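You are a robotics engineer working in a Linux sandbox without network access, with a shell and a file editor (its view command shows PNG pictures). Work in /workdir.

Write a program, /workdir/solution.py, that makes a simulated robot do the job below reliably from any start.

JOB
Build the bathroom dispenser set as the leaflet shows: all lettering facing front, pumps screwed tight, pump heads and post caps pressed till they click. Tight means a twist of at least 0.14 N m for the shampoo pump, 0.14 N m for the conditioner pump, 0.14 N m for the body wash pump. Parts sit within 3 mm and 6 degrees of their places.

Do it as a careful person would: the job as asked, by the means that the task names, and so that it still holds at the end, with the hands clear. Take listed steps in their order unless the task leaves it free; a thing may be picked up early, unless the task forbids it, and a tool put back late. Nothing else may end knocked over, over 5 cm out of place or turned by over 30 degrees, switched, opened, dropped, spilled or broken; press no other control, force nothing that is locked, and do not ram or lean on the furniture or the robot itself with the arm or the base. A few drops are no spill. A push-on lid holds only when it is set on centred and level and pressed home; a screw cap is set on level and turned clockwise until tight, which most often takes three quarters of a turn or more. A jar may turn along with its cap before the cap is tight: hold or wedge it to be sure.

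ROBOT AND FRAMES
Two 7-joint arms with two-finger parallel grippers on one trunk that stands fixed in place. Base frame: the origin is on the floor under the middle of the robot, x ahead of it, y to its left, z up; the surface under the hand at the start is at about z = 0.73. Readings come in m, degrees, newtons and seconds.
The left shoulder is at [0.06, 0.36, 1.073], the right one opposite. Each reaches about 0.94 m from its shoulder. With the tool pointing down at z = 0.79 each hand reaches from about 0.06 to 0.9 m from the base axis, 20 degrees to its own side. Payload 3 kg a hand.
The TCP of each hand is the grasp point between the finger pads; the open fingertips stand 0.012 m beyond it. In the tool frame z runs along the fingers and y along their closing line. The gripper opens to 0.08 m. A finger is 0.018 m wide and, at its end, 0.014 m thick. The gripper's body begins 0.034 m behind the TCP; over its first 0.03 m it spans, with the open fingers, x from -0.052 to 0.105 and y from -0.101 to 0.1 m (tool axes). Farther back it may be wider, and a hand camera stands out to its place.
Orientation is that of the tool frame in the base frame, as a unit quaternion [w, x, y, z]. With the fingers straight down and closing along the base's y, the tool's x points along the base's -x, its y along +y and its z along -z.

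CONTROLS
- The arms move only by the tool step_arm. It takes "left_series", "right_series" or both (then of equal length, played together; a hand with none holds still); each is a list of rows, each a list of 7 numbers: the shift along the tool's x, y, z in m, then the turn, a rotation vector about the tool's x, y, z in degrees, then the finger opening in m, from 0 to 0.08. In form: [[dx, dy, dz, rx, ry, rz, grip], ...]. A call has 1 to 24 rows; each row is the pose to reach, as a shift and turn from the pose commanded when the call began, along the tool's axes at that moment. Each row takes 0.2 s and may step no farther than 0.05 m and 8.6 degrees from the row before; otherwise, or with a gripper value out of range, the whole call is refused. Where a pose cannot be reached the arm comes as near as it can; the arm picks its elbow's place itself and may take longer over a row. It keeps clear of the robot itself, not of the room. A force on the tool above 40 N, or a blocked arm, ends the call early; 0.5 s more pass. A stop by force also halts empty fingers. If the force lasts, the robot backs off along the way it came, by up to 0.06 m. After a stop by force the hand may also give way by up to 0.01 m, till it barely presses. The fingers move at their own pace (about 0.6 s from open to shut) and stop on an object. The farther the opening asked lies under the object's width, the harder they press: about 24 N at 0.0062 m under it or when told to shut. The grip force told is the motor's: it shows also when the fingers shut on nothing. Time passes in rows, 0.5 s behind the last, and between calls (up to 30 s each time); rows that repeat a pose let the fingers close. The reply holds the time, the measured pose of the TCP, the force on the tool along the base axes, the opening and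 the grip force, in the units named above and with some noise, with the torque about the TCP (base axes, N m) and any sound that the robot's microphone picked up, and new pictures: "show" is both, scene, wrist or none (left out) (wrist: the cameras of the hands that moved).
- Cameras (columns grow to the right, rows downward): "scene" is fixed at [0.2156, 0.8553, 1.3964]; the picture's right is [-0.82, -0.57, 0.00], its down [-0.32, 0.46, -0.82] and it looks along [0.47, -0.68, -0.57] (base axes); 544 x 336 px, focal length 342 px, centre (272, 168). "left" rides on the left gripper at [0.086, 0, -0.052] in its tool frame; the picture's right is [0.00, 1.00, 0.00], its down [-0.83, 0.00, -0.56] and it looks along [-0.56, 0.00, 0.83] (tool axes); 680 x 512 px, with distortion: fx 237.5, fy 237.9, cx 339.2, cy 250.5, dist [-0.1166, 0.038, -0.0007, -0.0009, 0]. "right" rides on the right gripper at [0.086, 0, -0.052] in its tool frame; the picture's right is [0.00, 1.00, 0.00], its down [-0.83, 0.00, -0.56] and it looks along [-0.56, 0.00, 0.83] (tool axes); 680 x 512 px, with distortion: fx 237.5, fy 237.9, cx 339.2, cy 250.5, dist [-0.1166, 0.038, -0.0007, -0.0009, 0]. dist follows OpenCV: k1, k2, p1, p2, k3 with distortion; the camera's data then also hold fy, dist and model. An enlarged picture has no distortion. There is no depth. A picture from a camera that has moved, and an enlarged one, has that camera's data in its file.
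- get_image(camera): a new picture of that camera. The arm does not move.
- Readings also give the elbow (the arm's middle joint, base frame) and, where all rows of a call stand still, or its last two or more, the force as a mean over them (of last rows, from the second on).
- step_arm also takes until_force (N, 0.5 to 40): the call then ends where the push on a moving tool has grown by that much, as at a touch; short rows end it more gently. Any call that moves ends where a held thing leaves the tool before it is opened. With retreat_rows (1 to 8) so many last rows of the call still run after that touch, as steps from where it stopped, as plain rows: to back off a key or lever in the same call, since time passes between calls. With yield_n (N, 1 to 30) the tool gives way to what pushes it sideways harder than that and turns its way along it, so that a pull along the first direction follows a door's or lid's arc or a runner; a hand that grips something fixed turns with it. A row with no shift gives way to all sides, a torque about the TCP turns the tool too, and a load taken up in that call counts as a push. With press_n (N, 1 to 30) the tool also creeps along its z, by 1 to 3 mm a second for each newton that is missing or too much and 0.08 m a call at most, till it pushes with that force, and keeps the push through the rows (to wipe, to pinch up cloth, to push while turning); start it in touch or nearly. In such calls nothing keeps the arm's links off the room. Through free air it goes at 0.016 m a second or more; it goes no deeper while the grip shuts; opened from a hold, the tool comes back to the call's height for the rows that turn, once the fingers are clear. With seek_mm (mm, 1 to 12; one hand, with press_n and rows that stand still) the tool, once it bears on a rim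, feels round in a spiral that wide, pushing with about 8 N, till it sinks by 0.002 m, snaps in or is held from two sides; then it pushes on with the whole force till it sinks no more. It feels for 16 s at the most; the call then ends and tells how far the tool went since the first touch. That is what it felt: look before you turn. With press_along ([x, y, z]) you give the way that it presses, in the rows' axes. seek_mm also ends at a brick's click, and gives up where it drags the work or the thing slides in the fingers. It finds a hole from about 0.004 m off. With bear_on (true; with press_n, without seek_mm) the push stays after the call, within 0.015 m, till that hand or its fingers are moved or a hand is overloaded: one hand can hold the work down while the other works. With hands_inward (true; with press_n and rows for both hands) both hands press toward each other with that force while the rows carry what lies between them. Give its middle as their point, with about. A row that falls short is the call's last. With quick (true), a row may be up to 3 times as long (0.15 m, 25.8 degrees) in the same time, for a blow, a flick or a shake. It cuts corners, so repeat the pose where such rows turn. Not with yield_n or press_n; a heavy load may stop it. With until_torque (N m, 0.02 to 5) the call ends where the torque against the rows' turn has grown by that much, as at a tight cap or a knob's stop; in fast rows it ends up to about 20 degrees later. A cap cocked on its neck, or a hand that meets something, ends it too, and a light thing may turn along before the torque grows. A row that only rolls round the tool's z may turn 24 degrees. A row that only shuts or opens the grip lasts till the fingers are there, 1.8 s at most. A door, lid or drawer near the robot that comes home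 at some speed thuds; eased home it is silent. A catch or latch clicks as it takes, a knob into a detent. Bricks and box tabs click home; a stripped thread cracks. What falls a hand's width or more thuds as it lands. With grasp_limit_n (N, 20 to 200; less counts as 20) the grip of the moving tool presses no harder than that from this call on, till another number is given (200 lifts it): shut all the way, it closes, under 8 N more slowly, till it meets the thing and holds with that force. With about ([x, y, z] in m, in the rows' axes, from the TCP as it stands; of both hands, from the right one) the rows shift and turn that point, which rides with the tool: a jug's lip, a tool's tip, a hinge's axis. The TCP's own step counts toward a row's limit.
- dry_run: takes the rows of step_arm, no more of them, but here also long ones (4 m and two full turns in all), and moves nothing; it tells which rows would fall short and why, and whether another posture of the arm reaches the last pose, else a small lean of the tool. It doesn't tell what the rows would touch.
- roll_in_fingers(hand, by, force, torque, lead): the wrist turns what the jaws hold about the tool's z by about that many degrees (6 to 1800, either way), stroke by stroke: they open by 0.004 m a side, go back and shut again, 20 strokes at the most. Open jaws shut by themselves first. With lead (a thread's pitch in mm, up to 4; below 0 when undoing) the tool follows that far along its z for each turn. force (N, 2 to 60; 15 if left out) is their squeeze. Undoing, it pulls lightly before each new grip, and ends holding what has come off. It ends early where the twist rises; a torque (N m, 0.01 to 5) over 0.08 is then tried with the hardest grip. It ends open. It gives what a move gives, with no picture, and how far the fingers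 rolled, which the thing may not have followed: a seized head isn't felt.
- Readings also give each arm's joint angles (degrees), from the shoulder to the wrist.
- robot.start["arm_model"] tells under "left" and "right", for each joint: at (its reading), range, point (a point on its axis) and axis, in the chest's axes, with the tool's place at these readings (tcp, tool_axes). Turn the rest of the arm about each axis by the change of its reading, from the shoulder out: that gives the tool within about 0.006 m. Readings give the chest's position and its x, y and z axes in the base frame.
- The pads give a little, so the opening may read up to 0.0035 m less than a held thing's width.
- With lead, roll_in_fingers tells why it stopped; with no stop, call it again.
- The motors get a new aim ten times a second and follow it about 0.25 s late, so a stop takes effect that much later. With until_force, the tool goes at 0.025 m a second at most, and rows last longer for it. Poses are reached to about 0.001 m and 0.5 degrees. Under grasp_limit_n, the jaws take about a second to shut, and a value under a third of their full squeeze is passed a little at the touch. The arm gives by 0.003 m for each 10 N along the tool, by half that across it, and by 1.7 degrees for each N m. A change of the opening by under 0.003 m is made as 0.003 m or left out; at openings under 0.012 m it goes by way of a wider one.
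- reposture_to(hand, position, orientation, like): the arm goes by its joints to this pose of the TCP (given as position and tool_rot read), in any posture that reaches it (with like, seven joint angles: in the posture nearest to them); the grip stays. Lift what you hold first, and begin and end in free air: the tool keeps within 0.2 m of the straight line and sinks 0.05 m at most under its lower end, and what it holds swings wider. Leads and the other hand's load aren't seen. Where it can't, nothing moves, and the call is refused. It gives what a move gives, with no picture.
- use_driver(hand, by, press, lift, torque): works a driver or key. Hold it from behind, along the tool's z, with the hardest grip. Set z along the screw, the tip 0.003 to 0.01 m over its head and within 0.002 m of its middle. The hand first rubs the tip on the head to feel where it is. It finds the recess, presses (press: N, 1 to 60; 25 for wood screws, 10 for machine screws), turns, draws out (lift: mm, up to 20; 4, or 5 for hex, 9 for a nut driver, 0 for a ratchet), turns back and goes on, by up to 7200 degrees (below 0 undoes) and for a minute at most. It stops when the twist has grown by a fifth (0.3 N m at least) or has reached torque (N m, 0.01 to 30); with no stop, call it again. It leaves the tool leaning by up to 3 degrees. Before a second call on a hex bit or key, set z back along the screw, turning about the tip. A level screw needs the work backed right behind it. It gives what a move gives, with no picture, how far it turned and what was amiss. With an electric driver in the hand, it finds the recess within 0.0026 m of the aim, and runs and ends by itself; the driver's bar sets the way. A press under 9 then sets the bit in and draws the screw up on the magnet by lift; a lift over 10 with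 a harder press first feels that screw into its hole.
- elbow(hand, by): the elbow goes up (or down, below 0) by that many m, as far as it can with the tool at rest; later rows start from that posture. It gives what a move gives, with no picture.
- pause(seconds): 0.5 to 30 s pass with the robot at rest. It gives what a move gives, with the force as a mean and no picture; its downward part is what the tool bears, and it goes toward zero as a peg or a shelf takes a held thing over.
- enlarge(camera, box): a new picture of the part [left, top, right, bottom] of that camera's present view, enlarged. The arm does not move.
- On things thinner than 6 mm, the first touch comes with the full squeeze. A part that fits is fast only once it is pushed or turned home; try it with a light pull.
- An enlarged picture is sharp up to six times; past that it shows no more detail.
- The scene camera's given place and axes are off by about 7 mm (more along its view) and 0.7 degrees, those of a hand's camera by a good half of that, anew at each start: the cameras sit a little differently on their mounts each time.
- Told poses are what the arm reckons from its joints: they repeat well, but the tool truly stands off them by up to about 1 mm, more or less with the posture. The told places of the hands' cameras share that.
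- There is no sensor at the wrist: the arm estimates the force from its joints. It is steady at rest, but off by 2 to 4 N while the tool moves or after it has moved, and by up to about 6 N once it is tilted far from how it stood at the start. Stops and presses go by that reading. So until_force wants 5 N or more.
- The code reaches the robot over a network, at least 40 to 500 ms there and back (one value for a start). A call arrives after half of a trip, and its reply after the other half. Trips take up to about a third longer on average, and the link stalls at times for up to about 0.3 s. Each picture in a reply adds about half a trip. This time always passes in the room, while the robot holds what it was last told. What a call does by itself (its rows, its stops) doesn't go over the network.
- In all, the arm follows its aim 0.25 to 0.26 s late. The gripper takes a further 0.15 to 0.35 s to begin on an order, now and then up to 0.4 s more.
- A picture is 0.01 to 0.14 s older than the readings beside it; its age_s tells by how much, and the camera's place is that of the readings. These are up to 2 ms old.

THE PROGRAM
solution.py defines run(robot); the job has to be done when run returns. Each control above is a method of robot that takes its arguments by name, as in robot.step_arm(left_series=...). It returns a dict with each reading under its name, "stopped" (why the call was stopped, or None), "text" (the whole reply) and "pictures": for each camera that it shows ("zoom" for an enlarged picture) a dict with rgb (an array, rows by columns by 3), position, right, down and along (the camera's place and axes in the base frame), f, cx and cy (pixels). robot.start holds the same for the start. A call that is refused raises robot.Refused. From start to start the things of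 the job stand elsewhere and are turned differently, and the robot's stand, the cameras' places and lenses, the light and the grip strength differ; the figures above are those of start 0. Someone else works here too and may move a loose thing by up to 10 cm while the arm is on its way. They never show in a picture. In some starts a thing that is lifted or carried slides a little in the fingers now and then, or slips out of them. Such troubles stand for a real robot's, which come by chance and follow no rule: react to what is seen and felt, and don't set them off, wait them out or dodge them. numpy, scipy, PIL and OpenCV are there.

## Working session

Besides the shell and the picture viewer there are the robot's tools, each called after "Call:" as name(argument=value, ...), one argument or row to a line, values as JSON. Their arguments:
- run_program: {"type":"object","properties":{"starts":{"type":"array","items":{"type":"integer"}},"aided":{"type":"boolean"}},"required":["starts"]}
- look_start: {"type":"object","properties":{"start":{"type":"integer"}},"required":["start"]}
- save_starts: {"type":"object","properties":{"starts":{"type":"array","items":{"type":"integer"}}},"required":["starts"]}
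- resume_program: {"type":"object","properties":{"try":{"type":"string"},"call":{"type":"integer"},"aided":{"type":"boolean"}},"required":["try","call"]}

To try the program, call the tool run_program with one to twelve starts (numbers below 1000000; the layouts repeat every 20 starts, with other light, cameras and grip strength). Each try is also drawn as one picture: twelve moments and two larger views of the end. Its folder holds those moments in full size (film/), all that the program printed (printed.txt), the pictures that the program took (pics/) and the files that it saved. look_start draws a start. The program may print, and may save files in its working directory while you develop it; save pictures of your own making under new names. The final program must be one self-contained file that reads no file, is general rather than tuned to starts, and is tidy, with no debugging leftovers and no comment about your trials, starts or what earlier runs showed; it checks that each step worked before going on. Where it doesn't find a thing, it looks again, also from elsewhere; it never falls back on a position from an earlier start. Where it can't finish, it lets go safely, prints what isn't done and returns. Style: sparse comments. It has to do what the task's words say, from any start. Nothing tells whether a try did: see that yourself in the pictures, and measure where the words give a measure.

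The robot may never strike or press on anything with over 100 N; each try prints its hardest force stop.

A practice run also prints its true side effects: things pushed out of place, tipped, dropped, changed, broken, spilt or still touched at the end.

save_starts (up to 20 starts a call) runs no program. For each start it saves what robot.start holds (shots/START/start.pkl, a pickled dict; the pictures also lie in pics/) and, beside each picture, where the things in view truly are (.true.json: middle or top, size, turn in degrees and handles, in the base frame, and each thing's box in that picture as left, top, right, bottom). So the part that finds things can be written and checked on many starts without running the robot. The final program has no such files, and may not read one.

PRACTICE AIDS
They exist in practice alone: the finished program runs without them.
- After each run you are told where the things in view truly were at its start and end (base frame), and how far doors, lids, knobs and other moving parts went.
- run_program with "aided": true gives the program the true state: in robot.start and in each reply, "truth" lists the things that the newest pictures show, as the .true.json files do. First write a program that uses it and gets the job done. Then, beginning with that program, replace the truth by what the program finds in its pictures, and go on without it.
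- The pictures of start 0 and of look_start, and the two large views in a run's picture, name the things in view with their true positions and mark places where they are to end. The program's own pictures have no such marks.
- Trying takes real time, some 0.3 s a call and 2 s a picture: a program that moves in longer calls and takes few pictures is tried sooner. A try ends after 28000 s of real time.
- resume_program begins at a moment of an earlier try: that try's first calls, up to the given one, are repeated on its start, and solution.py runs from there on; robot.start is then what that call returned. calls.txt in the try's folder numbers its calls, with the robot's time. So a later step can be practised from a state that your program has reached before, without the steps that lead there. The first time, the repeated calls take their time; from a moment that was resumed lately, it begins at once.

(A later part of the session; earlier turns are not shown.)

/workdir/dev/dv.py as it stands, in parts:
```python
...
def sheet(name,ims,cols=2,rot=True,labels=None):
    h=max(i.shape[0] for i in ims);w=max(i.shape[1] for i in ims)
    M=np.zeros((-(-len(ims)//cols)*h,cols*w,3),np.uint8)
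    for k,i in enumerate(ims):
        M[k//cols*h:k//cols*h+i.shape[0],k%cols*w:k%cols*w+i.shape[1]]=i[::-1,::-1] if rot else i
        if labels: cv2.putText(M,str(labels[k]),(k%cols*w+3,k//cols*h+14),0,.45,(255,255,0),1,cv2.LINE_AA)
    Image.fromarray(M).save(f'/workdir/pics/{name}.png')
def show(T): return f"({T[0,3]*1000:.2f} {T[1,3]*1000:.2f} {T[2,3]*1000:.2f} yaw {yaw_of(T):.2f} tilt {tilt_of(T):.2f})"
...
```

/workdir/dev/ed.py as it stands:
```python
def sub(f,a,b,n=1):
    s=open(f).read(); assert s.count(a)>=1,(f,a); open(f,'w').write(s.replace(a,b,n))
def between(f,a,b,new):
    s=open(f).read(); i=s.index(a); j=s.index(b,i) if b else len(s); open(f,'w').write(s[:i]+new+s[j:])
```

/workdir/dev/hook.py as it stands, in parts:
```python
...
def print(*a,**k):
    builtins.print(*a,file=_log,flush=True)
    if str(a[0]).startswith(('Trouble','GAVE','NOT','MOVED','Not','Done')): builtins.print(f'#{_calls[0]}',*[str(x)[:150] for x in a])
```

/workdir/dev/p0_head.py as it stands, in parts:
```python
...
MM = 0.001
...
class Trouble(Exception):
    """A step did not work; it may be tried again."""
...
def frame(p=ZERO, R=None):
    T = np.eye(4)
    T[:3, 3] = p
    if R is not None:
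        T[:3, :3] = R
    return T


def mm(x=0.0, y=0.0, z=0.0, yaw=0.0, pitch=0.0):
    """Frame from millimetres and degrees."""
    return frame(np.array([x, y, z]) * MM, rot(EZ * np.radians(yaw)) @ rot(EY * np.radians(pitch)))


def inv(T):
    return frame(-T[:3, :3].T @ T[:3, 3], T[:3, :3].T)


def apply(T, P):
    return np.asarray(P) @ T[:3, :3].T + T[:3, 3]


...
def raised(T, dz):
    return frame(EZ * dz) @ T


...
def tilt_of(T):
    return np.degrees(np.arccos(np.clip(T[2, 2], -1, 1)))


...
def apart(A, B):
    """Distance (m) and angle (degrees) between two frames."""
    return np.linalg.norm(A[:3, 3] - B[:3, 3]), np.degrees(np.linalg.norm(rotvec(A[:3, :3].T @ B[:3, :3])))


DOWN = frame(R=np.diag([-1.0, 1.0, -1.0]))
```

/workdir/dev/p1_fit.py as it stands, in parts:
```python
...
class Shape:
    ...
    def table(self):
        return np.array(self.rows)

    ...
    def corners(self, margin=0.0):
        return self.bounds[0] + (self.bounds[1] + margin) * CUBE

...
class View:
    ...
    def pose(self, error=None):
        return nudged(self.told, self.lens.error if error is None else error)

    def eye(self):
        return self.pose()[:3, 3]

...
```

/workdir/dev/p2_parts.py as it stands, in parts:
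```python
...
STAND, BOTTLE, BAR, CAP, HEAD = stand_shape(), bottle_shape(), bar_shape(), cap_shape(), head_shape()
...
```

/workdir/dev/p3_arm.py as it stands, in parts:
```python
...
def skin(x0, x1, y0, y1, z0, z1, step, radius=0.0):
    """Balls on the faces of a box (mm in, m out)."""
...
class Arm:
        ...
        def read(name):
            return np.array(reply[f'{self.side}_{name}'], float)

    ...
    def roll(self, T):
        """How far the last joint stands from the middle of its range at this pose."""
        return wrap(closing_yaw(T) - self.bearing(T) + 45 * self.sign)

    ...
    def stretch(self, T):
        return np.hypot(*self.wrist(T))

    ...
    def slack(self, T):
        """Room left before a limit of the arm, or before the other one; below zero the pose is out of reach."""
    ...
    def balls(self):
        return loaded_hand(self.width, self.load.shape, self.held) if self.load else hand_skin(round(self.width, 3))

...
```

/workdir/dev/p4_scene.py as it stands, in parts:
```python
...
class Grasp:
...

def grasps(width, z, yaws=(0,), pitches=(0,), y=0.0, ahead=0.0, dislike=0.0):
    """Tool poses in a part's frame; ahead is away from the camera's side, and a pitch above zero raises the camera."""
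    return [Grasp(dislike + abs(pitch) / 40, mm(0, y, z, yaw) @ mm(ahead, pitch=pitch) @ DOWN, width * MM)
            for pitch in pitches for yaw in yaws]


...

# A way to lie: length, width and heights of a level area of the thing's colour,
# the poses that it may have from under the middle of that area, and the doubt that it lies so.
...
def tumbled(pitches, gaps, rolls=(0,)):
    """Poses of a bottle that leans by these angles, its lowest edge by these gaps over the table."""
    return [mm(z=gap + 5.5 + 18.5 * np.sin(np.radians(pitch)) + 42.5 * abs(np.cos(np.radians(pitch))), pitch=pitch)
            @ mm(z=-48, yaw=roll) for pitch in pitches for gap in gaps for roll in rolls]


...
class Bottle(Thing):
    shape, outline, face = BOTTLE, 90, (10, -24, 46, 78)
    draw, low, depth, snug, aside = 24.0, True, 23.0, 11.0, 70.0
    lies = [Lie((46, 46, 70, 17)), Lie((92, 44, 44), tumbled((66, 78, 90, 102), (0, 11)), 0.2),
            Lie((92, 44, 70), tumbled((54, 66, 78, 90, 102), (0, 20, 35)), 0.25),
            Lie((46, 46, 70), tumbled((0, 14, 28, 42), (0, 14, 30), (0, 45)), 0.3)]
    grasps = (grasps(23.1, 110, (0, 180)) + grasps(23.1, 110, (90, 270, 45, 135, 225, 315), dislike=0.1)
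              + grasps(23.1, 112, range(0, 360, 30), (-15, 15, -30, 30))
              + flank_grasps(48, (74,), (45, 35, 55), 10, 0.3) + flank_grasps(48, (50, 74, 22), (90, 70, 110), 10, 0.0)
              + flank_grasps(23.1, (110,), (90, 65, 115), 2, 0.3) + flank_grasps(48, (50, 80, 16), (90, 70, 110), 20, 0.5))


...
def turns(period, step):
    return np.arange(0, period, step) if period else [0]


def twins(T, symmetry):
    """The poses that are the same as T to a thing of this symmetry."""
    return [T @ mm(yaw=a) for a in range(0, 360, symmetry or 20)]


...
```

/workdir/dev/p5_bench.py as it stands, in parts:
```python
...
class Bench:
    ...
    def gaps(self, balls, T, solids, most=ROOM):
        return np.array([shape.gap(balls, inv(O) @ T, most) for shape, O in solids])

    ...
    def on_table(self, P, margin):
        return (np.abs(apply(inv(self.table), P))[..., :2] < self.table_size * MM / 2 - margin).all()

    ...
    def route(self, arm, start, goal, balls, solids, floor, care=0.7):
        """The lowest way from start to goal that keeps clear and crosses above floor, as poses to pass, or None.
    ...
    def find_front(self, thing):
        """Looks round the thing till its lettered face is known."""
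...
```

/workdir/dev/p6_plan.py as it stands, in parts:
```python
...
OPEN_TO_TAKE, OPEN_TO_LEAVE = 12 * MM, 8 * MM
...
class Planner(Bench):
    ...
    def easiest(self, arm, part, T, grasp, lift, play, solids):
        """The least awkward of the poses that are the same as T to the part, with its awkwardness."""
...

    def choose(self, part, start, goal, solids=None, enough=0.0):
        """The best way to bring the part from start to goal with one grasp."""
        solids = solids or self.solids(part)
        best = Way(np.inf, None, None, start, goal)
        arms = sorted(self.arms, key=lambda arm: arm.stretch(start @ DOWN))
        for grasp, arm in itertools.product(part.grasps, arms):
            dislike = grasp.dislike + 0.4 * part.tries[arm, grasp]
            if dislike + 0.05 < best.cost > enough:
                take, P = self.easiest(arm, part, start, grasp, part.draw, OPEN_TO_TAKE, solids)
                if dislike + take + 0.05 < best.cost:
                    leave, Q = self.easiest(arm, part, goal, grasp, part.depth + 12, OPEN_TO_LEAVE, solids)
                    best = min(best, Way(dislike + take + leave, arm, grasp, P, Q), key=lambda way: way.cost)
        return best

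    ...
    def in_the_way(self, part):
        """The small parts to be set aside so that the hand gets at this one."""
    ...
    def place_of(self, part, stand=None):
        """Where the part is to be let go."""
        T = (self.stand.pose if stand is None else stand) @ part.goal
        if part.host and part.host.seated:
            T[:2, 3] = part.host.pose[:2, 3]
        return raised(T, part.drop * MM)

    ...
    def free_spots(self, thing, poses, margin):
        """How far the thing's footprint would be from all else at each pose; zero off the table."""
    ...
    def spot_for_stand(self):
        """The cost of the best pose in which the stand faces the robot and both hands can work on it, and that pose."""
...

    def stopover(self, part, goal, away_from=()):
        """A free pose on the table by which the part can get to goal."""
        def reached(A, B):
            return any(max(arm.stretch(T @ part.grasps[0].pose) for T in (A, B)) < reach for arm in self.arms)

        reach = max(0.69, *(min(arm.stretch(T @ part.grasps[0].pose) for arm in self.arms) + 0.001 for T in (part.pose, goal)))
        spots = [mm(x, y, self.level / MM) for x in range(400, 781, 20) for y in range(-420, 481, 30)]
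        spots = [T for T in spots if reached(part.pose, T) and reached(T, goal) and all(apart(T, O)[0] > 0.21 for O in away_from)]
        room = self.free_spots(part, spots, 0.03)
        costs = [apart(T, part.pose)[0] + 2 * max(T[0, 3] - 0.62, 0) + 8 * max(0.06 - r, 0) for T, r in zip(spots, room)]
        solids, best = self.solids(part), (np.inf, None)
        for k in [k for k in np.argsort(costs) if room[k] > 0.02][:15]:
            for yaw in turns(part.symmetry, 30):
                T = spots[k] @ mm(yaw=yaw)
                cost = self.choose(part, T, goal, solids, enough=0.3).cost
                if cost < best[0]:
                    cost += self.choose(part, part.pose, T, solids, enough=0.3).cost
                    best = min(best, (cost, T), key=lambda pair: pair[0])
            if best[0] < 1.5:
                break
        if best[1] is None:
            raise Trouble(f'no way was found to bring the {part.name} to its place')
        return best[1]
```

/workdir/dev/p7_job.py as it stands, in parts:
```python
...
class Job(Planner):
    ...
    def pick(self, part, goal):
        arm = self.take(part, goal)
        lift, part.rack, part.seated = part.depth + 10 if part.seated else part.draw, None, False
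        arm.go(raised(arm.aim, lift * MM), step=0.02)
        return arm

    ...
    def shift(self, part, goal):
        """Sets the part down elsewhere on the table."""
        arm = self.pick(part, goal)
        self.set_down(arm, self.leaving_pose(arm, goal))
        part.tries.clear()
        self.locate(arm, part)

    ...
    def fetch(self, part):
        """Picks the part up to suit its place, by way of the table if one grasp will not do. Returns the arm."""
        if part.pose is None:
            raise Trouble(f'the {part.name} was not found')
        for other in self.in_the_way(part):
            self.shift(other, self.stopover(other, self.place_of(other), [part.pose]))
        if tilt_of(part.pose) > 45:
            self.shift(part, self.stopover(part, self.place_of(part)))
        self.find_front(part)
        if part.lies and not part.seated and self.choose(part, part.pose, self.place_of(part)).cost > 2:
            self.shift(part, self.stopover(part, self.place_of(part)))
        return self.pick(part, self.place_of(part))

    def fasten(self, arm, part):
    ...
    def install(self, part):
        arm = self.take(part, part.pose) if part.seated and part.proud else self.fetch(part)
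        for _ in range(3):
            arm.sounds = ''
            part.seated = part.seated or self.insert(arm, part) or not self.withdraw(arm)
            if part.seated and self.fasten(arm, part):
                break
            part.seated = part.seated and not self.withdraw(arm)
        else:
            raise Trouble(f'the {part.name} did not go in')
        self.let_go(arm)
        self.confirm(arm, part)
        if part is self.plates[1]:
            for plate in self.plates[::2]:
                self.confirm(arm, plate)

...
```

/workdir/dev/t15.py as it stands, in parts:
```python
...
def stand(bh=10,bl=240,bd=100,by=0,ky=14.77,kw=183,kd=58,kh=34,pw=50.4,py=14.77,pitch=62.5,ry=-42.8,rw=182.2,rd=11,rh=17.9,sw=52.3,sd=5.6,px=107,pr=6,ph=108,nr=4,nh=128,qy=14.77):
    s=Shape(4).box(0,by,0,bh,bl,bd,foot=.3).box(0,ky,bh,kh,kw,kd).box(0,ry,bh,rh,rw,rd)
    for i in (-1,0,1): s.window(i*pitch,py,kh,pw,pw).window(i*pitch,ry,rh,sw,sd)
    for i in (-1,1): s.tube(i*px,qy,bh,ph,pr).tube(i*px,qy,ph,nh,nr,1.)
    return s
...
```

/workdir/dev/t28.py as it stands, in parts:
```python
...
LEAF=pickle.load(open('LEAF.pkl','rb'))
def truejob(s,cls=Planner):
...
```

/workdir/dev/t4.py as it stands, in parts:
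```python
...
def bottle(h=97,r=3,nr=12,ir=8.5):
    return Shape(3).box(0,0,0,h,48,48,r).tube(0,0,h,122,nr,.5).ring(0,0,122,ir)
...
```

```bash
cd /workdir/dev; cat > e1.py <<'EOF'
from ed import *
sub('p6_plan.py','''    def choose(self, part, start, goal, solids=None, enough=0.0):
        """The best way to bring the part from start to goal with one grasp."""
        solids = solids or self.solids(part)
''','''    def choose(self, part, start, goal, solids=None, enough=0.0, takes=None):
        """The best way to bring the part from start to goal with one grasp; takes keeps what is known of start."""
        solids, takes = solids or self.solids(part), {} if takes is None else takes
''')
sub('p6_plan.py','''                take, P = self.easiest(arm, part, start, grasp, part.draw, OPEN_TO_TAKE, solids)
''','''                if (arm, grasp) not in takes:
                    takes[arm, grasp] = self.easiest(arm, part, start, grasp, part.draw, OPEN_TO_TAKE, solids)
                take, P = takes[arm, grasp]
''')
between('p6_plan.py','    def stopover(',None,'''    def spots_between(self, part, goal, least, wished, away_from=()):
        """Places on the table from which a hand gets to the part and to goal, with this much room; the handiest first."""
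        def reached(A, B):
            return any(max(arm.stretch(T @ DOWN) for T in (A, B)) < reach for arm in self.arms)

        def tool_at(T):
            return frame(apply(T, part.grasps[0].pose[:3, 3]))

        start, end = tool_at(part.pose), tool_at(goal)
        reach = max(0.69, *(min(arm.stretch(T @ DOWN) for arm in self.arms) + 0.001 for T in (start, end)))
        spots = [mm(x, y, self.level / MM) for x in range(400, 781, 20) for y in range(-420, 481, 30)]
        spots = [T for T in spots if reached(start, tool_at(T)) and reached(tool_at(T), end)
                 and all(apart(T, O)[0] > 0.21 for O in away_from)]
        room = self.free_spots(part, spots, least + 0.01)
        costs = [apart(T, part.pose)[0] + 2 * max(T[0, 3] - 0.62, 0) + 8 * max(wished - r, 0) for T, r in zip(spots, room)]
        return [spots[k] for k in np.argsort(costs) if room[k] > least][:15]

    def best_stop(self, part, spots, posture, onward):
        """The cost of the best pose at one of the spots, and that pose; onward gives the poses that may follow it."""
        solids, takes, best = self.solids(part), {}, (np.inf, None)
        plain = self.choose(part, part.pose, part.pose, solids, 0.3, takes).cost
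        for spot in spots:
            if best[0] <= 1.5 + plain / 2:
                break
            for yaw in turns(part.symmetry, 30):
                T = spot @ mm(yaw=yaw) @ posture
                cost = self.choose(part, part.pose, T, solids, 0.3, takes).cost
                if cost + 0.1 < best[0]:
                    known = {}
                    cost += min(self.choose(part, T, goal, solids, 0.5, known).cost for goal in onward(spot @ mm(yaw=yaw)))
                    best = min(best, (cost, T), key=lambda pair: pair[0])
        return best

    def stopover(self, part, goal, away_from=()):
        """A free pose on the table by which the part can get to goal."""
        T = self.best_stop(part, self.spots_between(part, goal, 0.02, 0.06, away_from), frame(), lambda _: [goal])[1]
        if T is None:
            raise Trouble(f'no way was found to bring the {part.name} to its place')
        return T

    def fallen(self, part):
        return part in self.bottles and not part.seated and (tilt_of(part.pose) > 5 or part.pose[2, 3] > self.level + 4 * MM)

    def righting(self, bottle):
        """Where to stand a fallen bottle up, or where to lay it first so that this can be done."""
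        goal = self.place_of(bottle)
        cost, T = self.best_stop(bottle, self.spots_between(bottle, goal, 0.03, 0.1), frame(), lambda _: [goal])
        if cost > 2.5:
            lying = max(twins(tumbled([90], [0])[0], 90), key=lambda P: P[2, :3] @ bottle.pose[2, :3])
            detour, P = self.best_stop(bottle, self.spots_between(bottle, goal, 0.055, 0.13), lying, lambda T: twins(T, 90))
            T = P if detour + 0.7 < cost else T
        if T is None:
            raise Trouble(f'no way was found to stand the {bottle.name} up')
        return T
''')
sub('p7_job.py','''        if tilt_of(part.pose) > 45:
            self.shift(part, self.stopover(part, self.place_of(part)))
        self.find_front(part)
        if part.lies and not part.seated and self.choose(part, part.pose, self.place_of(part)).cost > 2:
            self.shift(part, self.stopover(part, self.place_of(part)))
        return self.pick(part, self.place_of(part))
''','''        for _ in range(3):
            if self.fallen(part):
                self.shift(part, self.righting(part))
        self.find_front(part)
        goal = self.place_of(part)
        cost = self.choose(part, part.pose, goal).cost
        if part.lies and not part.seated and cost > 2:
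            detour, T = self.best_stop(part, self.spots_between(part, goal, 0.02, 0.06), frame(), lambda _: [goal])
            if detour < cost:
                self.shift(part, T)
        return self.pick(part, goal)
''')
sub('p7_job.py','''        lift, part.rack, part.seated = part.depth + 10 if part.seated else part.draw, None, False
''','''        lift = part.depth + 10 if part.seated or self.fallen(part) else part.draw
        part.rack, part.seated = None, False
''')
EOF
python3 e1.py
cat > t64.py <<'EOF'
# random falls
from t28 import *
import dv
dv.note=lambda *a:None
try: SP=pickle.load(open('SPOT.pkl','rb'))
except Exception:
    SP={}
    for s in LEAF: SP[s]=truejob(s).spot_for_stand()[1]
    pickle.dump(SP,open('SPOT.pkl','wb'))
BB=np.c_[BOTTLE.table[:,:3],BOTTLE.table[:,12]]
BB=np.concatenate([BB,skin(-20,20,-20,20,4,92,8,4)])
def fall(seed):
    rng=np.random.default_rng(seed)
    while True:
        s=int(rng.integers(20)); J=truejob(s); J.level=J.stand.pose[2,3]; J.stand.pose=SP[s]; k=int(rng.integers(3))
        for b in J.bottles[:k]: b.pose=J.stand.pose@b.goal; b.seated=True
        b=J.bottles[k]; u=rng.uniform(0,.9); p=(1-u)*b.pose[:3,3]+u*(J.stand.pose@b.goal)[:3,3]
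        yaw=rng.uniform(0,360); base=mm(p[0]/MM,p[1]/MM,J.level/MM,yaw)@mm(rng.uniform(0,40))
        sol=J.solids(b)[1:]
        if J.gaps(BB,base,sol).min()<0: continue
        T=None
        for pitch in range(10,91,2):
            P=base@mm(24)@mm(pitch=pitch)@mm(-24)
            if J.gaps(BB,P,sol).min()<0: break
            T=P
        if T is None or tilt_of(T)<28 or not J.on_table(apply(T,BOTTLE.corners()),0): continue
        b.pose=T; return s,J,b
if __name__=='__main__':
  for seed in range(int(sys.argv[1]),int(sys.argv[2])):
    s,J,b=fall(seed); t0=time.time(); out=[show(b.pose)]
    try:
        for o in J.in_the_way(b):
            S=J.stopover(o,J.place_of(o),[b.pose]); out.append(f'<{o.name} aside>'); o.pose=S
        for _ in range(3):
            if J.fallen(b):
                T=J.righting(b); w=J.choose(b,b.pose,T); 
                arm=w.arm; arm.load,arm.held,arm.width=b,inv(w.grasp.pose),w.grasp.width
                a,c=raised(w.start@w.grasp.pose,.033),raised(w.goal@w.grasp.pose,.029)
                v=next(filter(None,(J.route(arm,a,c,arm.balls(),J.solids(),0.0,care) for care in(.7,.35,.1))),None); arm.load=None
                out.append(f'{arm.side[0]}{w.cost:.1f} {"lay" if tilt_of(T)>45 else "up"} lift {v and round((v[1][2,3]-a[2,3])*1000)} lean {180-tilt_of(a):.0f}/{180-tilt_of(c):.0f}'); b.pose=T
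    except Trouble as t: out.append('FAIL')
    print(seed,s,*out,round(time.time()-t0),flush=True)
EOF
(timeout 550 python3 t64.py 0 1 > /tmp/f0.txt 2>&1; cat /tmp/f0.txt)
```

```text
Traceback (most recent call last):
  File "/workdir/dev/t64.py", line 30, in <module>
    s,J,b=fall(seed); t0=time.time(); out=[show(b.pose)]
          ~~~~^^^^^^
  File "/workdir/dev/t64.py", line 15, in fall
    s=int(rng.integers(20)); J=truejob(s); J.level=J.stand.pose[2,3]; J.stand.pose=SP[s]; k=int(rng.integers(3))
                               ~~~~~~~^^^
  File "/workdir/dev/t28.py", line 14, in truejob
    J.leaflet,J.table,J.table_size=LEAF[s]; length,width=J.table_size
                                   ~~~~^^^
KeyError: 17
```

```bash
cd /workdir/dev; python3 - <<'EOF'
import pickle
L=pickle.load(open('LEAF.pkl','rb')); print(sorted(L))
EOF
ls /workdir/runs | tr '\n' ' '; ls /workdir/runs/032_start17/ | grep state; ls /workdir/shots
```

```text
[0, 1, 2, 3, 4, 5, 6, 7, 8, 9, 10, 11, 12, 13, 14, 15, 16, 18, 19]
002_start0 003_start0 004_start0 005_start0 006_start0 007_start0 008_start0 009_start0 010_start10 010_start16 011_start0 011_start1 011_start14 011_start15 011_start18 011_start3 011_start6 011_start8 011_start9 012_start15 013_start0 014_start19 015_start19 016_start19 017_start19 018_start19 019_start19 020_start19 021_start19 022_start19 023_start19 024_start0 024_start1 024_start2 024_start3 025_start0 025_start1 025_start2 025_start3 026_start0 027_start1 027_start10 027_start11 027_start12 027_start13 027_start16 027_start4 027_start5 027_start6 027_start7 027_start8 027_start9 028_start9 029_start9 030_start0 031_start0 032_start1 032_start10 032_start12 032_start13 032_start14 032_start16 032_start17 032_start2 032_start3 032_start5 032_start6 032_start9 033_start2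 state_142.pkl
state_210.pkl
state_279.pkl
state_347.pkl
state_371.pkl
state_56.pkl
0
1
10
11
12
13
14
15
16
17
18
19
2
3
4
5
6
7
8
9
```

```bash
cd /workdir/dev; python3 - <<'EOF'
import pickle
L=pickle.load(open('LEAF.pkl','rb')); S=pickle.load(open('/workdir/runs/032_start17/state_56.pkl','rb'))['top']
L[17]=(S['leaflet'],S['table'],S['table_size']); pickle.dump(L,open('LEAF.pkl','wb'))
from t28 import *
import dv; dv.note=lambda *a:None
SP=pickle.load(open('SPOT.pkl','rb')); SP[17]=truejob(17).spot_for_stand()[1]; pickle.dump(SP,open('SPOT.pkl','wb'))
EOF
(timeout 500 python3 t64.py 0 40 > /tmp/f0.txt 2>&1 & timeout 500 python3 t64.py 40 80 > /tmp/f1.txt 2>&1; wait; cat /tmp/f0.txt /tmp/f1.txt)
```

```text
0 7 (765.95 75.04 754.00 yaw -97.32 tilt 90.00) r3.4 lay lift 120 lean 20/20 r1.4 up lift 36 lean 45/45 78
1 12 (771.16 213.62 742.72 yaw -88.74 tilt 32.00) l0.5 up lift 0 lean 17/15 2
2 6 (698.01 163.75 753.99 yaw -39.16 tilt 88.00) l1.8 lay lift 76 lean 18/20 l1.7 up lift 36 lean 45/45 107
3 13 (636.76 224.20 751.93 yaw 140.84 tilt 66.00) l0.8 up lift 41 lean 36/30 2
4 13 (668.10 56.81 754.00 yaw -35.20 tilt 90.00) l2.2 lay lift 0 lean 0/0 l1.4 up lift 36 lean 45/45 235
40 7 (711.23 465.15 754.00 yaw 17.18 tilt 90.00) l1.8 lay lift 0 lean 20/20 l1.4 up lift 36 lean 45/45 162
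41 13 (656.90 59.52 754.00 yaw 45.35 tilt 90.00) l1.8 up lift 36 lean 35/55 2
42 10 (626.42 130.89 748.91 yaw 133.49 tilt 52.00) l0.4 up lift 20 lean 37/15 2
43 10 (856.15 242.75 754.00 yaw 7.21 tilt 90.00) FAIL 1
44 13 (656.52 338.01 750.78 yaw 146.08 tilt 60.00) l0.8 up lift 31 lean 30/30 1
45 18 (600.01 78.21 753.87 yaw -85.09 tilt 84.00) FAIL 2
46 2 (766.63 303.66 754.00 yaw -133.48 tilt 90.00) l1.7 up lift 36 lean 35/55 2
47 1 (623.19 -8.72 747.26 yaw 167.46 tilt 46.00) l2.5 up lift 0 lean 9/55 6
48 15 (529.25 61.88 752.25 yaw 37.83 tilt 68.00) r1.8 lay lift 0 lean 2/20 l1.4 up lift 36 lean 45/45 273
49 18 (641.57 216.16 754.00 yaw -80.52 tilt 90.00) l1.4 up lift 36 lean 45/45 2
50 3 (752.97 277.32 754.00 yaw 40.12 tilt 90.00) FAIL 3
51 7 (719.23 80.14 754.00 yaw 91.77 tilt 90.00) l2.0 up lift 36 lean 35/55 2
52 19 (685.78 250.81 743.42 yaw -172.96 tilt 34.00) l0.4 up lift 2 lean 19/15 2
53 0 (789.27 156.91 752.83 yaw 7.33 tilt 72.00) FAIL 2
```

```bash
cd /workdir/dev; cat > e2.py <<'EOF'
from ed import *
between('p4_scene.py','def grasps(','# A way to lie','''def grasps(width, z, yaws=(0,), pitches=(0,), y=0.0, ahead=0.0, dislike=0.0, liked=0):
    """Tool poses in a part's frame; ahead is away from the camera's side, and a pitch above zero raises the camera."""
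    return [Grasp(dislike + abs(pitch - liked) / 40, mm(0, y, z, yaw) @ mm(ahead, pitch=pitch) @ DOWN, width * MM)
            for pitch in pitches for yaw in yaws]


def flank_grasps(width, heights, pitches, out, dislike):
    """Grasps from any of four sides, this far out from the part's axis, with the camera to either end."""
    return [grasp for z in heights for way in (1, -1)
            for grasp in grasps(width, z, range(0, 360, 90), way * np.array(pitches), 0, way * out, dislike, way * pitches[0])]


''')
sub('p4_scene.py','''              + flank_grasps(48, (74,), (45, 35, 55), 10, 0.3) + flank_grasps(48, (50, 74, 22), (90, 70, 110), 10, 0.0)
              + flank_grasps(23.1, (110,), (90, 65, 115), 2, 0.3) + flank_grasps(48, (50, 80, 16), (90, 70, 110), 20, 0.5))
''','''              + flank_grasps(48, (74,), (45, 35, 55), 10, 1.4) + flank_grasps(48, (50, 74, 22), (90, 72, 108), 10, 0.0)
              + flank_grasps(23.1, (110,), (90, 72, 108, 55, 125), 2, 0.3)
              + flank_grasps(48, (50, 80, 16), (90, 72, 108, 55, 125), 20, 0.5))
''')
sub('p6_plan.py','''            if dislike + 0.05 < best.cost > enough:
''','''            if dislike + 0.05 < best.cost > enough and any(arm.slack(P @ grasp.pose) > 0 for P in twins(goal, part.symmetry)):
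''')
sub('p6_plan.py','''    def best_stop(self, part, spots, posture, onward):
''','''    def best_stop(self, part, spots, onward, posture=np.eye(4)):
''')
sub('p6_plan.py','''            if best[0] <= 1.5 + plain / 2:
''','''            if best[0] <= 1.5 + plain / 2 + self.fallen(part):
''')
s=open('p6_plan.py').read()
s=s.replace('frame(), lambda _: [goal])','lambda _: [goal])').replace('lying, lambda T: twins(T, 90))','lambda T: twins(T, 90), lying)')
s=s.replace("self.choose(part, T, goal, solids, 0.5, known)","self.choose(part, T, goal, solids, 0.3, known)")
open('p6_plan.py','w').write(s)
sub('p7_job.py','frame(), lambda _: [goal])','lambda _: [goal])')
EOF
python3 e2.py
(timeout 400 python3 t64.py 0 40 > /tmp/f0.txt 2>&1 & timeout 400 python3 t64.py 40 80 > /tmp/f1.txt 2>&1; wait; cat /tmp/f0.txt /tmp/f1.txt)
```

```text
0 7 (765.95 75.04 754.00 yaw -97.32 tilt 90.00) r1.4 lay lift 120 lean 0/0 r1.4 up lift 36 lean 45/45 21
1 12 (771.16 213.62 742.72 yaw -88.74 tilt 32.00) l0.5 up lift 0 lean 17/15 2
2 6 (698.01 163.75 753.99 yaw -39.16 tilt 88.00) l0.2 lay lift 80 lean 2/0 l1.4 up lift 32 lean 35/55 19
3 13 (636.76 224.20 751.93 yaw 140.84 tilt 66.00) l0.8 up lift 41 lean 36/30 1
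4 13 (668.10 56.81 754.00 yaw -35.20 tilt 90.00) l0.0 lay lift 0 lean 0/0 l1.4 up lift 32 lean 35/55 22
5 19 (739.69 364.06 751.57 yaw -43.33 tilt 64.00) l1.9 up lift 1 lean 9/55 3
6 13 (718.13 218.08 754.00 yaw 18.62 tilt 90.00) l0.0 lay lift 0 lean 0/0 l1.4 up lift 32 lean 35/55 20
7 2 (718.54 239.66 754.00 yaw 109.09 tilt 90.00) l1.4 up lift 32 lean 35/55 2
8 2 (683.34 355.91 754.00 yaw -67.02 tilt 90.00) l2.3 up lift 80 lean 35/55 2
9 19 (697.46 121.05 753.99 yaw -4.41 tilt 88.00) FAIL 1
10 15 (528.47 23.88 754.00 yaw -61.76 tilt 90.00) r1.4 up lift 32 lean 35/55 3
11 2 (643.20 287.43 750.78 yaw -143.46 tilt 60.00) l1.5 up lift 0 lean 5/55 2
12 11 (716.95 181.21 754.00 yaw -118.64 tilt 90.00) l0.0 lay lift 80 lean 0/0 l1.4 up lift 32 lean 35/55 19
13 18 (735.19 222.81 749.90 yaw -65.63 tilt 56.00) FAIL 1
14 15 (526.58 349.91 750.78 yaw -91.32 tilt 60.00) l1.4 up lift 0 lean 5/55 2
15 6 (647.97 236.65 750.35 yaw -167.62 tilt 58.00) l1.4 up lift 78 lean 13/45 3
16 10 (742.41 164.01 754.00 yaw 33.87 tilt 90.00) l0.0 lay lift 0 lean 0/0 l1.8 up lift 32 lean 35/55 20
17 14 (737.52 373.63 752.25 yaw -159.21 tilt 68.00) l1.4 up lift 5 lean 13/55 2
18 17 (514.59 258.28 752.25 yaw 101.10 tilt 68.00) l0.8 up lift 44 lean 38/30 2
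19 15 (524.52 319.85 746.06 yaw -103.10 tilt 42.00) l1.4 up lift 0 lean 13/55 3
20 17 (677.01 248.80 754.00 yaw 43.82 tilt 90.00) l0.0 lay lift 100 lean 0/0 l2.1 up lift 32 lean 35/55 30
21 10 (822.98 238.88 751.57 yaw -52.61 tilt 64.00) l0.0 lay lift 0 lean 26/0 l1.4 up lift 32 lean 35/55 18
22 15 (527.17 522.96 754.00 yaw 31.88 tilt 90.00) l1.4 up lift 36 lean 45/45 2
23 0 (697.95 245.62 744.11 yaw 46.31 tilt 36.00) l0.4 up lift 3 lean 21/15 2
24 8 (723.79 89.81 754.00 yaw -45.32 tilt 90.00) l1.8 lay lift 100 lean 0/0 l1.4 up lift 36 lean 45/45 20
25 10 (736.02 172.85 754.00 yaw 77.98 tilt 90.00) l0.0 lay lift 0 lean 0/0 l1.5 up lift 66 lean 35/55 20
26 15 (541.88 62.20 754.00 yaw -131.65 tilt 90.00) l1.4 up lift 36 lean 45/45 3
27 9 (629.88 334.49 754.00 yaw -75.81 tilt 90.00) l1.4 up lift 36 lean 45/45 2
28 2 (705.47 306.36 754.00 yaw -44.64 tilt 90.00) l0.0 lay lift 0 lean 0/0 l1.5 up lift 32 lean 35/55 21
29 18 (672.14 220.76 753.94 yaw -173.08 tilt 86.00) l1.4 up lift 112 lean 31/55 4
30 2 (696.80 343.98 754.00 yaw 33.22 tilt 90.00) l0.0 lay lift 0 lean 0/0 l1.5 up lift 80 lean 35/55 25
31 10 (815.83 289.50 754.00 yaw -117.82 tilt 90.00) l1.4 up lift 32 lean 35/55 2
32 17 (608.54 227.15 753.99 yaw 135.77 tilt 88.00) l1.4 up lift 29 lean 33/55 5
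33 10 (729.06 114.34 754.00 yaw -87.71 tilt 90.00) r1.4 up lift 32 lean 35/55 17
34 7 (781.35 33.73 752.55 yaw -47.35 tilt 70.00) FAIL 1
35 9 (630.83 335.77 754.00 yaw 0.37 tilt 90.00) l1.5 up lift 66 lean 35/55 2
36 18 (715.06 198.63 746.67 yaw 13.57 tilt 44.00) l1.4 up lift 80 lean 1/45 2
37 3 (693.87 67.71 754.00 yaw 24.84 tilt 90.00) l0.0 lay lift 80 lean 0/0 r1.4 up lift 36 lean 45/45 26
38 4 (630.74 111.48 754.00 yaw -100.66 tilt 90.00) l0.0 lay lift 0 lean 0/0 l1.7 up lift 32 lean 35/55 29
40 7 (711.23 465.15 754.00 yaw 17.18 tilt 90.00) l0.0 lay lift 0 lean 0/0 l1.4 up lift 32 lean 35/55 21
41 13 (656.90 59.52 754.00 yaw 45.35 tilt 90.00) l1.6 up lift 32 lean 35/55 2
42 10 (626.42 130.89 748.91 yaw 133.49 tilt 52.00) l0.4 up lift 20 lean 37/15 2
43 10 (856.15 242.75 754.00 yaw 7.21 tilt 90.00) FAIL 1
44 13 (656.52 338.01 750.78 yaw 146.08 tilt 60.00) l0.8 up lift 31 lean 30/30 2
45 18 (600.01 78.21 753.87 yaw -85.09 tilt 84.00) FAIL 2
46 2 (766.63 303.66 754.00 yaw -133.48 tilt 90.00) l1.7 up lift 36 lean 35/55 2
47 1 (623.19 -8.72 747.26 yaw 167.46 tilt 46.00) l1.4 up lift 0 lean 9/55 3
48 15 (529.25 61.88 752.25 yaw 37.83 tilt 68.00) r0.0 lay lift 0 lean 22/0 l1.4 up lift 36 lean 45/45 26
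49 18 (641.57 216.16 754.00 yaw -80.52 tilt 90.00) l1.4 up lift 36 lean 45/45 3
50 3 (752.97 277.32 754.00 yaw 40.12 tilt 90.00) FAIL 13
51 7 (719.23 80.14 754.00 yaw 91.77 tilt 90.00) l1.4 up lift 32 lean 35/55 2
52 19 (685.78 250.81 743.42 yaw -172.96 tilt 34.00) l0.4 up lift 2 lean 19/15 2
53 0 (789.27 156.91 752.83 yaw 7.33 tilt 72.00) FAIL 12
54 5 (729.87 486.41 754.00 yaw 20.05 tilt 90.00) l0.0 lay lift 0 lean 0/0 l1.4 up lift 32 lean 35/55 18
55 15 (628.76 386.80 752.83 yaw 121.82 tilt 72.00) l1.5 up lift 47 lean 17/55 2
56 7 (806.26 105.34 744.11 yaw -6.91 tilt 36.00) l1.5 up lift 0 lean 19/55 2
57 5 (657.12 504.58 754.00 yaw 154.52 tilt 90.00) l1.8 up lift 32 lean 35/55 8
58 12 (740.68 134.78 753.77 yaw 109.92 tilt 82.00) l1.7 up lift 65 lean 27/55 2
59 6 (814.32 373.07 754.00 yaw 2.10 tilt 90.00) l2.1 lay lift 66 lean 35/35 l2.4 up lift 32 lean 35/55 31
60 3 (761.66 289.66 754.00 yaw 19.70 tilt 90.00) l0.0 lay lift 0 lean 0/0 l1.4 up lift 78 lean 35/55 20
61 8 (681.61 168.69 754.00 yaw 98.35 tilt 90.00) l1.4 up lift 32 lean 35/55 2
62 6 (637.81 122.91 744.11 yaw -62.28 tilt 36.00) l0.8 up lift 3 lean 6/30 3
63 12 (766.03 214.72 742.00 yaw -79.24 tilt 30.00) l0.6 up lift 0 lean 15/15 1
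64 10 (747.30 163.38 754.00 yaw 23.66 tilt 90.00) l0.0 lay lift 0 lean 0/0 l1.4 up lift 32 lean 35/55 19
65 3 (696.19 128.54 753.29 yaw 134.95 tilt 76.00) l1.4 up lift 76 lean 31/45 2
66 3 (726.26 77.13 754.00 yaw 82.65 tilt 90.00) l1.4 up lift 72 lean 35/55 3
67 9 (574.53 211.21 742.00 yaw 82.03 tilt 30.00) l0.0 up lift 0 lean 30/0 1
68 11 (764.32 263.23 754.00 yaw 58.92 tilt 90.00) l0.0 lay lift 0 lean 0/0 l1.4 up lift 32 lean 35/55 18
69 17 (487.26 186.38 754.00 yaw -163.93 tilt 90.00) l1.4 up lift 32 lean 35/55 3
70 2 (813.27 294.18 754.00 yaw 5.57 tilt 90.00) l1.4 lay lift 0 lean 35/35 l1.6 up lift 66 lean 35/55 19
71 12 (759.06 401.11 752.55 yaw -171.66 tilt 70.00) l1.4 up lift 7 lean 15/55 2
72 19 (737.69 48.08 754.00 yaw 83.32 tilt 90.00) l0.5 lay lift 0 lean 0/0 l1.5 up lift 80 lean 35/55 23
73 13 (766.86 362.65 754.00 yaw -52.31 tilt 90.00) l0.0 lay lift 0 lean 0/0 l1.5 up lift 32 lean 35/55 21
74 10 (660.50 117.73 748.91 yaw -157.40 tilt 52.00) l1.8 up lift 0 lean 3/55 3
75 14 (715.56 104.29 754.00 yaw -26.33 tilt 90.00) l0.2 lay lift 0 lean 0/0 l2.3 up lift 80 lean 35/55 51
76 18 (721.89 274.50 742.00 yaw -157.78 tilt 30.00) l0.8 up lift 0 lean 0/30 3
77 1 (675.22 79.66 754.00 yaw 87.80 tilt 90.00) l1.5 up lift 32 lean 35/55 3
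78 3 (583.53 343.53 754.00 yaw 155.73 tilt 90.00) l0.0 lay lift 80 lean 0/0 r1.4 up lift 36 lean 45/45 31
```

```bash
cd /workdir/dev; cat > top.py <<'EOF'
import cv2,numpy as np
def top(J,mark=(),extra=(),k=0.9):
    from dv import apply,MM
    H,W=int(640*k),int(1000*k); im=np.full((H,W,3),255,np.uint8)
    def px(P): return np.int32(np.c_[(600-P[:,1]*1000)*k,(1000-P[:,0]*1000)*k])
    items=[(s,T,(150,150,150)) for s,T in J.fixtures[2:]]+[(t.shape,t.pose,(255,0,0) if t in mark else (0,0,0)) for t in J.things if t.pose is not None]+[(s,T,(0,0,255)) for s,T in extra]
    for s,T,c in items:
        for h in s.hulls: cv2.polylines(im,[cv2.convexHull(px(apply(T,h)))],True,c,1,cv2.LINE_AA)
    return im
EOF
cat > t65.py <<'EOF'
from t64 import *
from top import top
ims=[];L=list(map(int,sys.argv[1:]))
for seed in L:
    s,J,b=fall(seed); ims.append(top(J,[b],k=.7)[:,50:600])
sheet('a',ims,3,rot=False,labels=L)
EOF
python3 t65.py 9 13 34 43 45 50 53
```

```text
(no output)
```

View /workdir/pics/a.png

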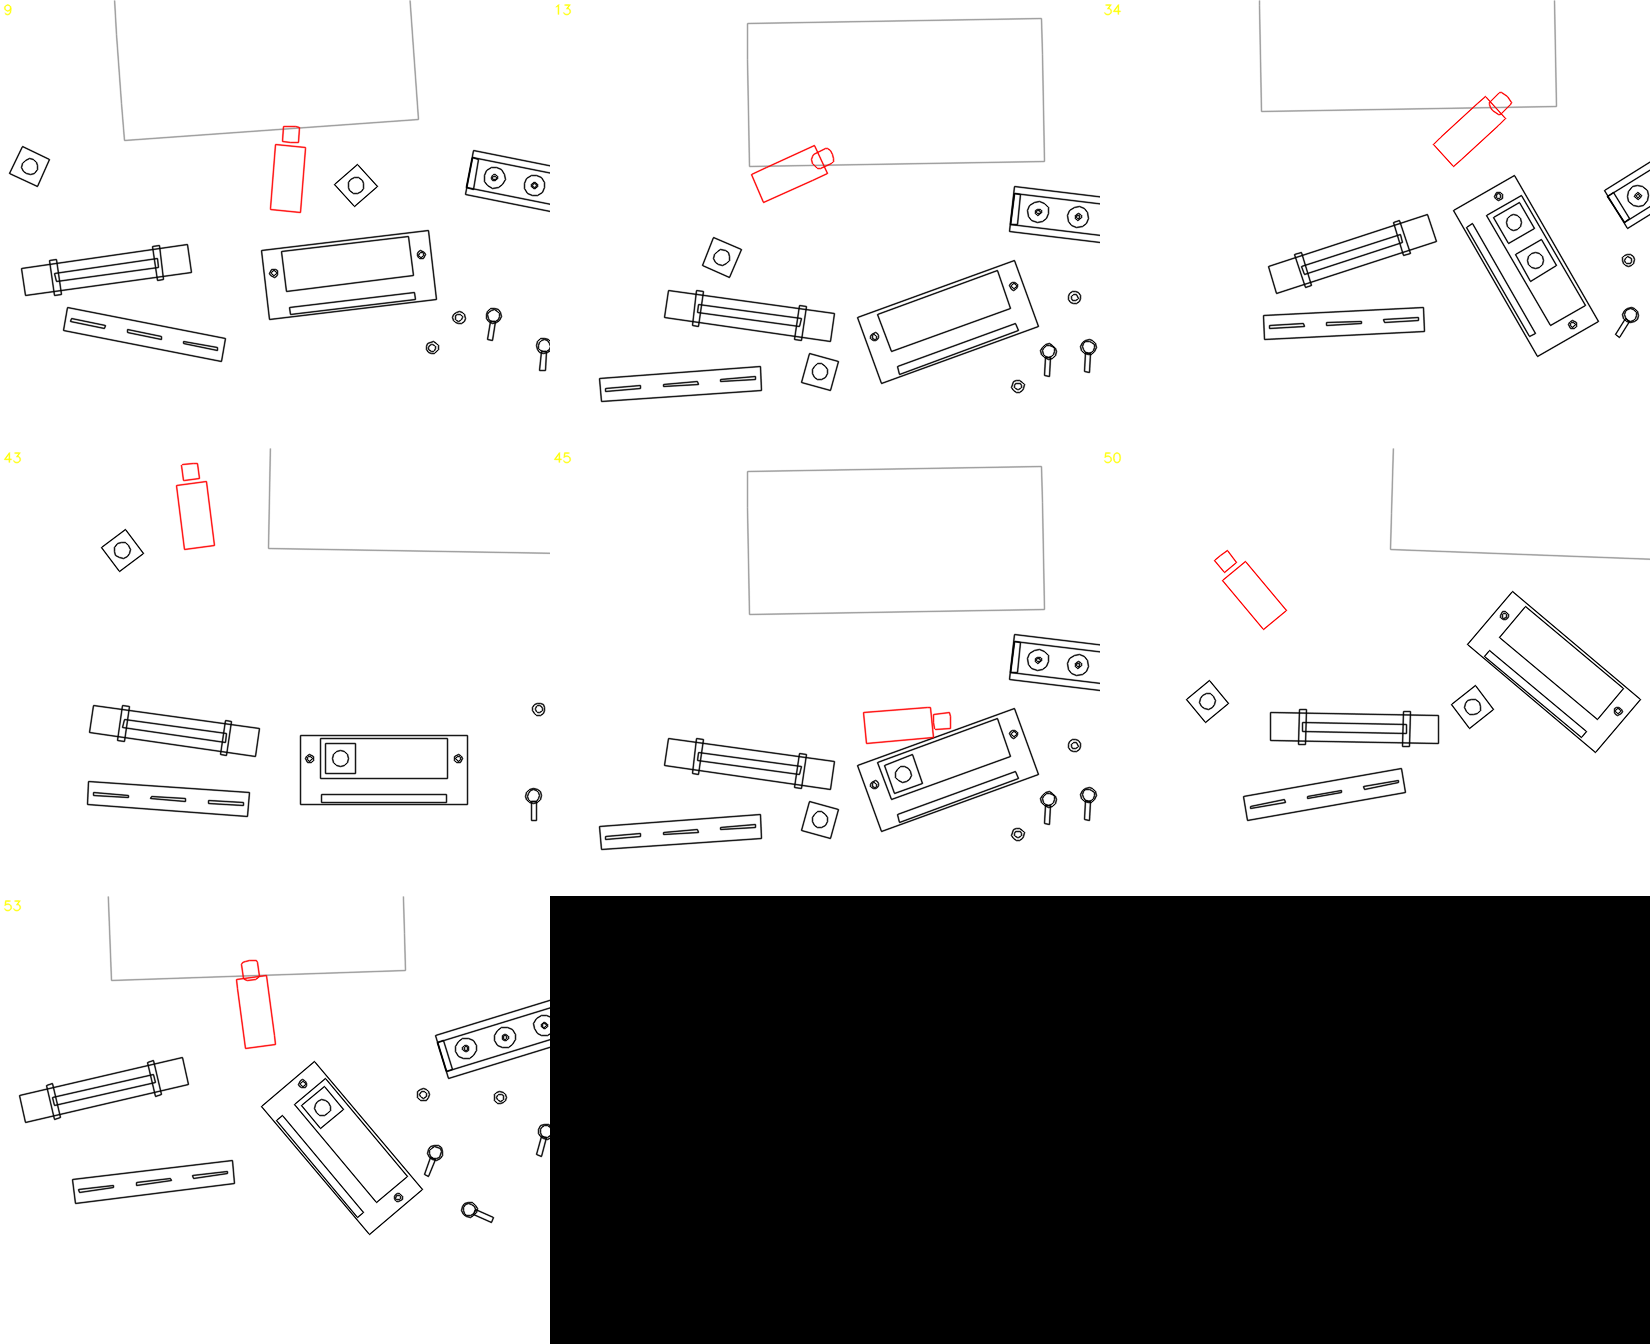

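```bash
cd /workdir/dev; cat > t66.py <<'EOF'
from t64 import *
for seed in map(int,sys.argv[1:]):
    s,J,b=fall(seed); g=J.place_of(b); takes={}
    w=J.choose(b,b.pose,b.pose,None,0,takes); print(seed,show(b.pose),w.cost)
    for (arm,gr),(c,P) in takes.items():
        if np.isfinite(c): print('   ',arm.side,round(c,2),gr.dislike,show(gr.pose),round(arm.roll(P@gr.pose)))
    print([tuple(np.round(T[:2,3]*1000)) for T in J.spots_between(b,g,.055,.13)])
EOF
python3 t66.py 50 53 43 | sed 's/np.float64//g' | cut -c1-400
```

```text
50 (752.97 277.32 754.00 yaw 40.12 tilt 90.00) 0.0
    left 0.0 0.0 (-10.00 0.00 50.00 yaw -0.00 tilt 90.00) -91
[]
53 (789.27 156.91 752.83 yaw 7.33 tilt 72.00) 0.00010411837047402012
    left 0.0 0.0 (-10.00 0.00 50.00 yaw -0.00 tilt 90.00) -112
[]
43 (856.15 242.75 754.00 yaw 7.21 tilt 90.00) inf
[((740.0), (240.0)), ((720.0), (90.0)), ((720.0), (120.0)), ((720.0), (60.0)), ((740.0), (210.0)), ((720.0), (150.0)), ((720.0), (30.0)), ((720.0), (210.0)), ((720.0), (180.0)), ((760.0), (240.0)), ((720.0), (0.0)), ((740.0), (270.0)), ((720.0), (240.0)), ((700.0), (90.0)), ((740.0), (180.0))]
```

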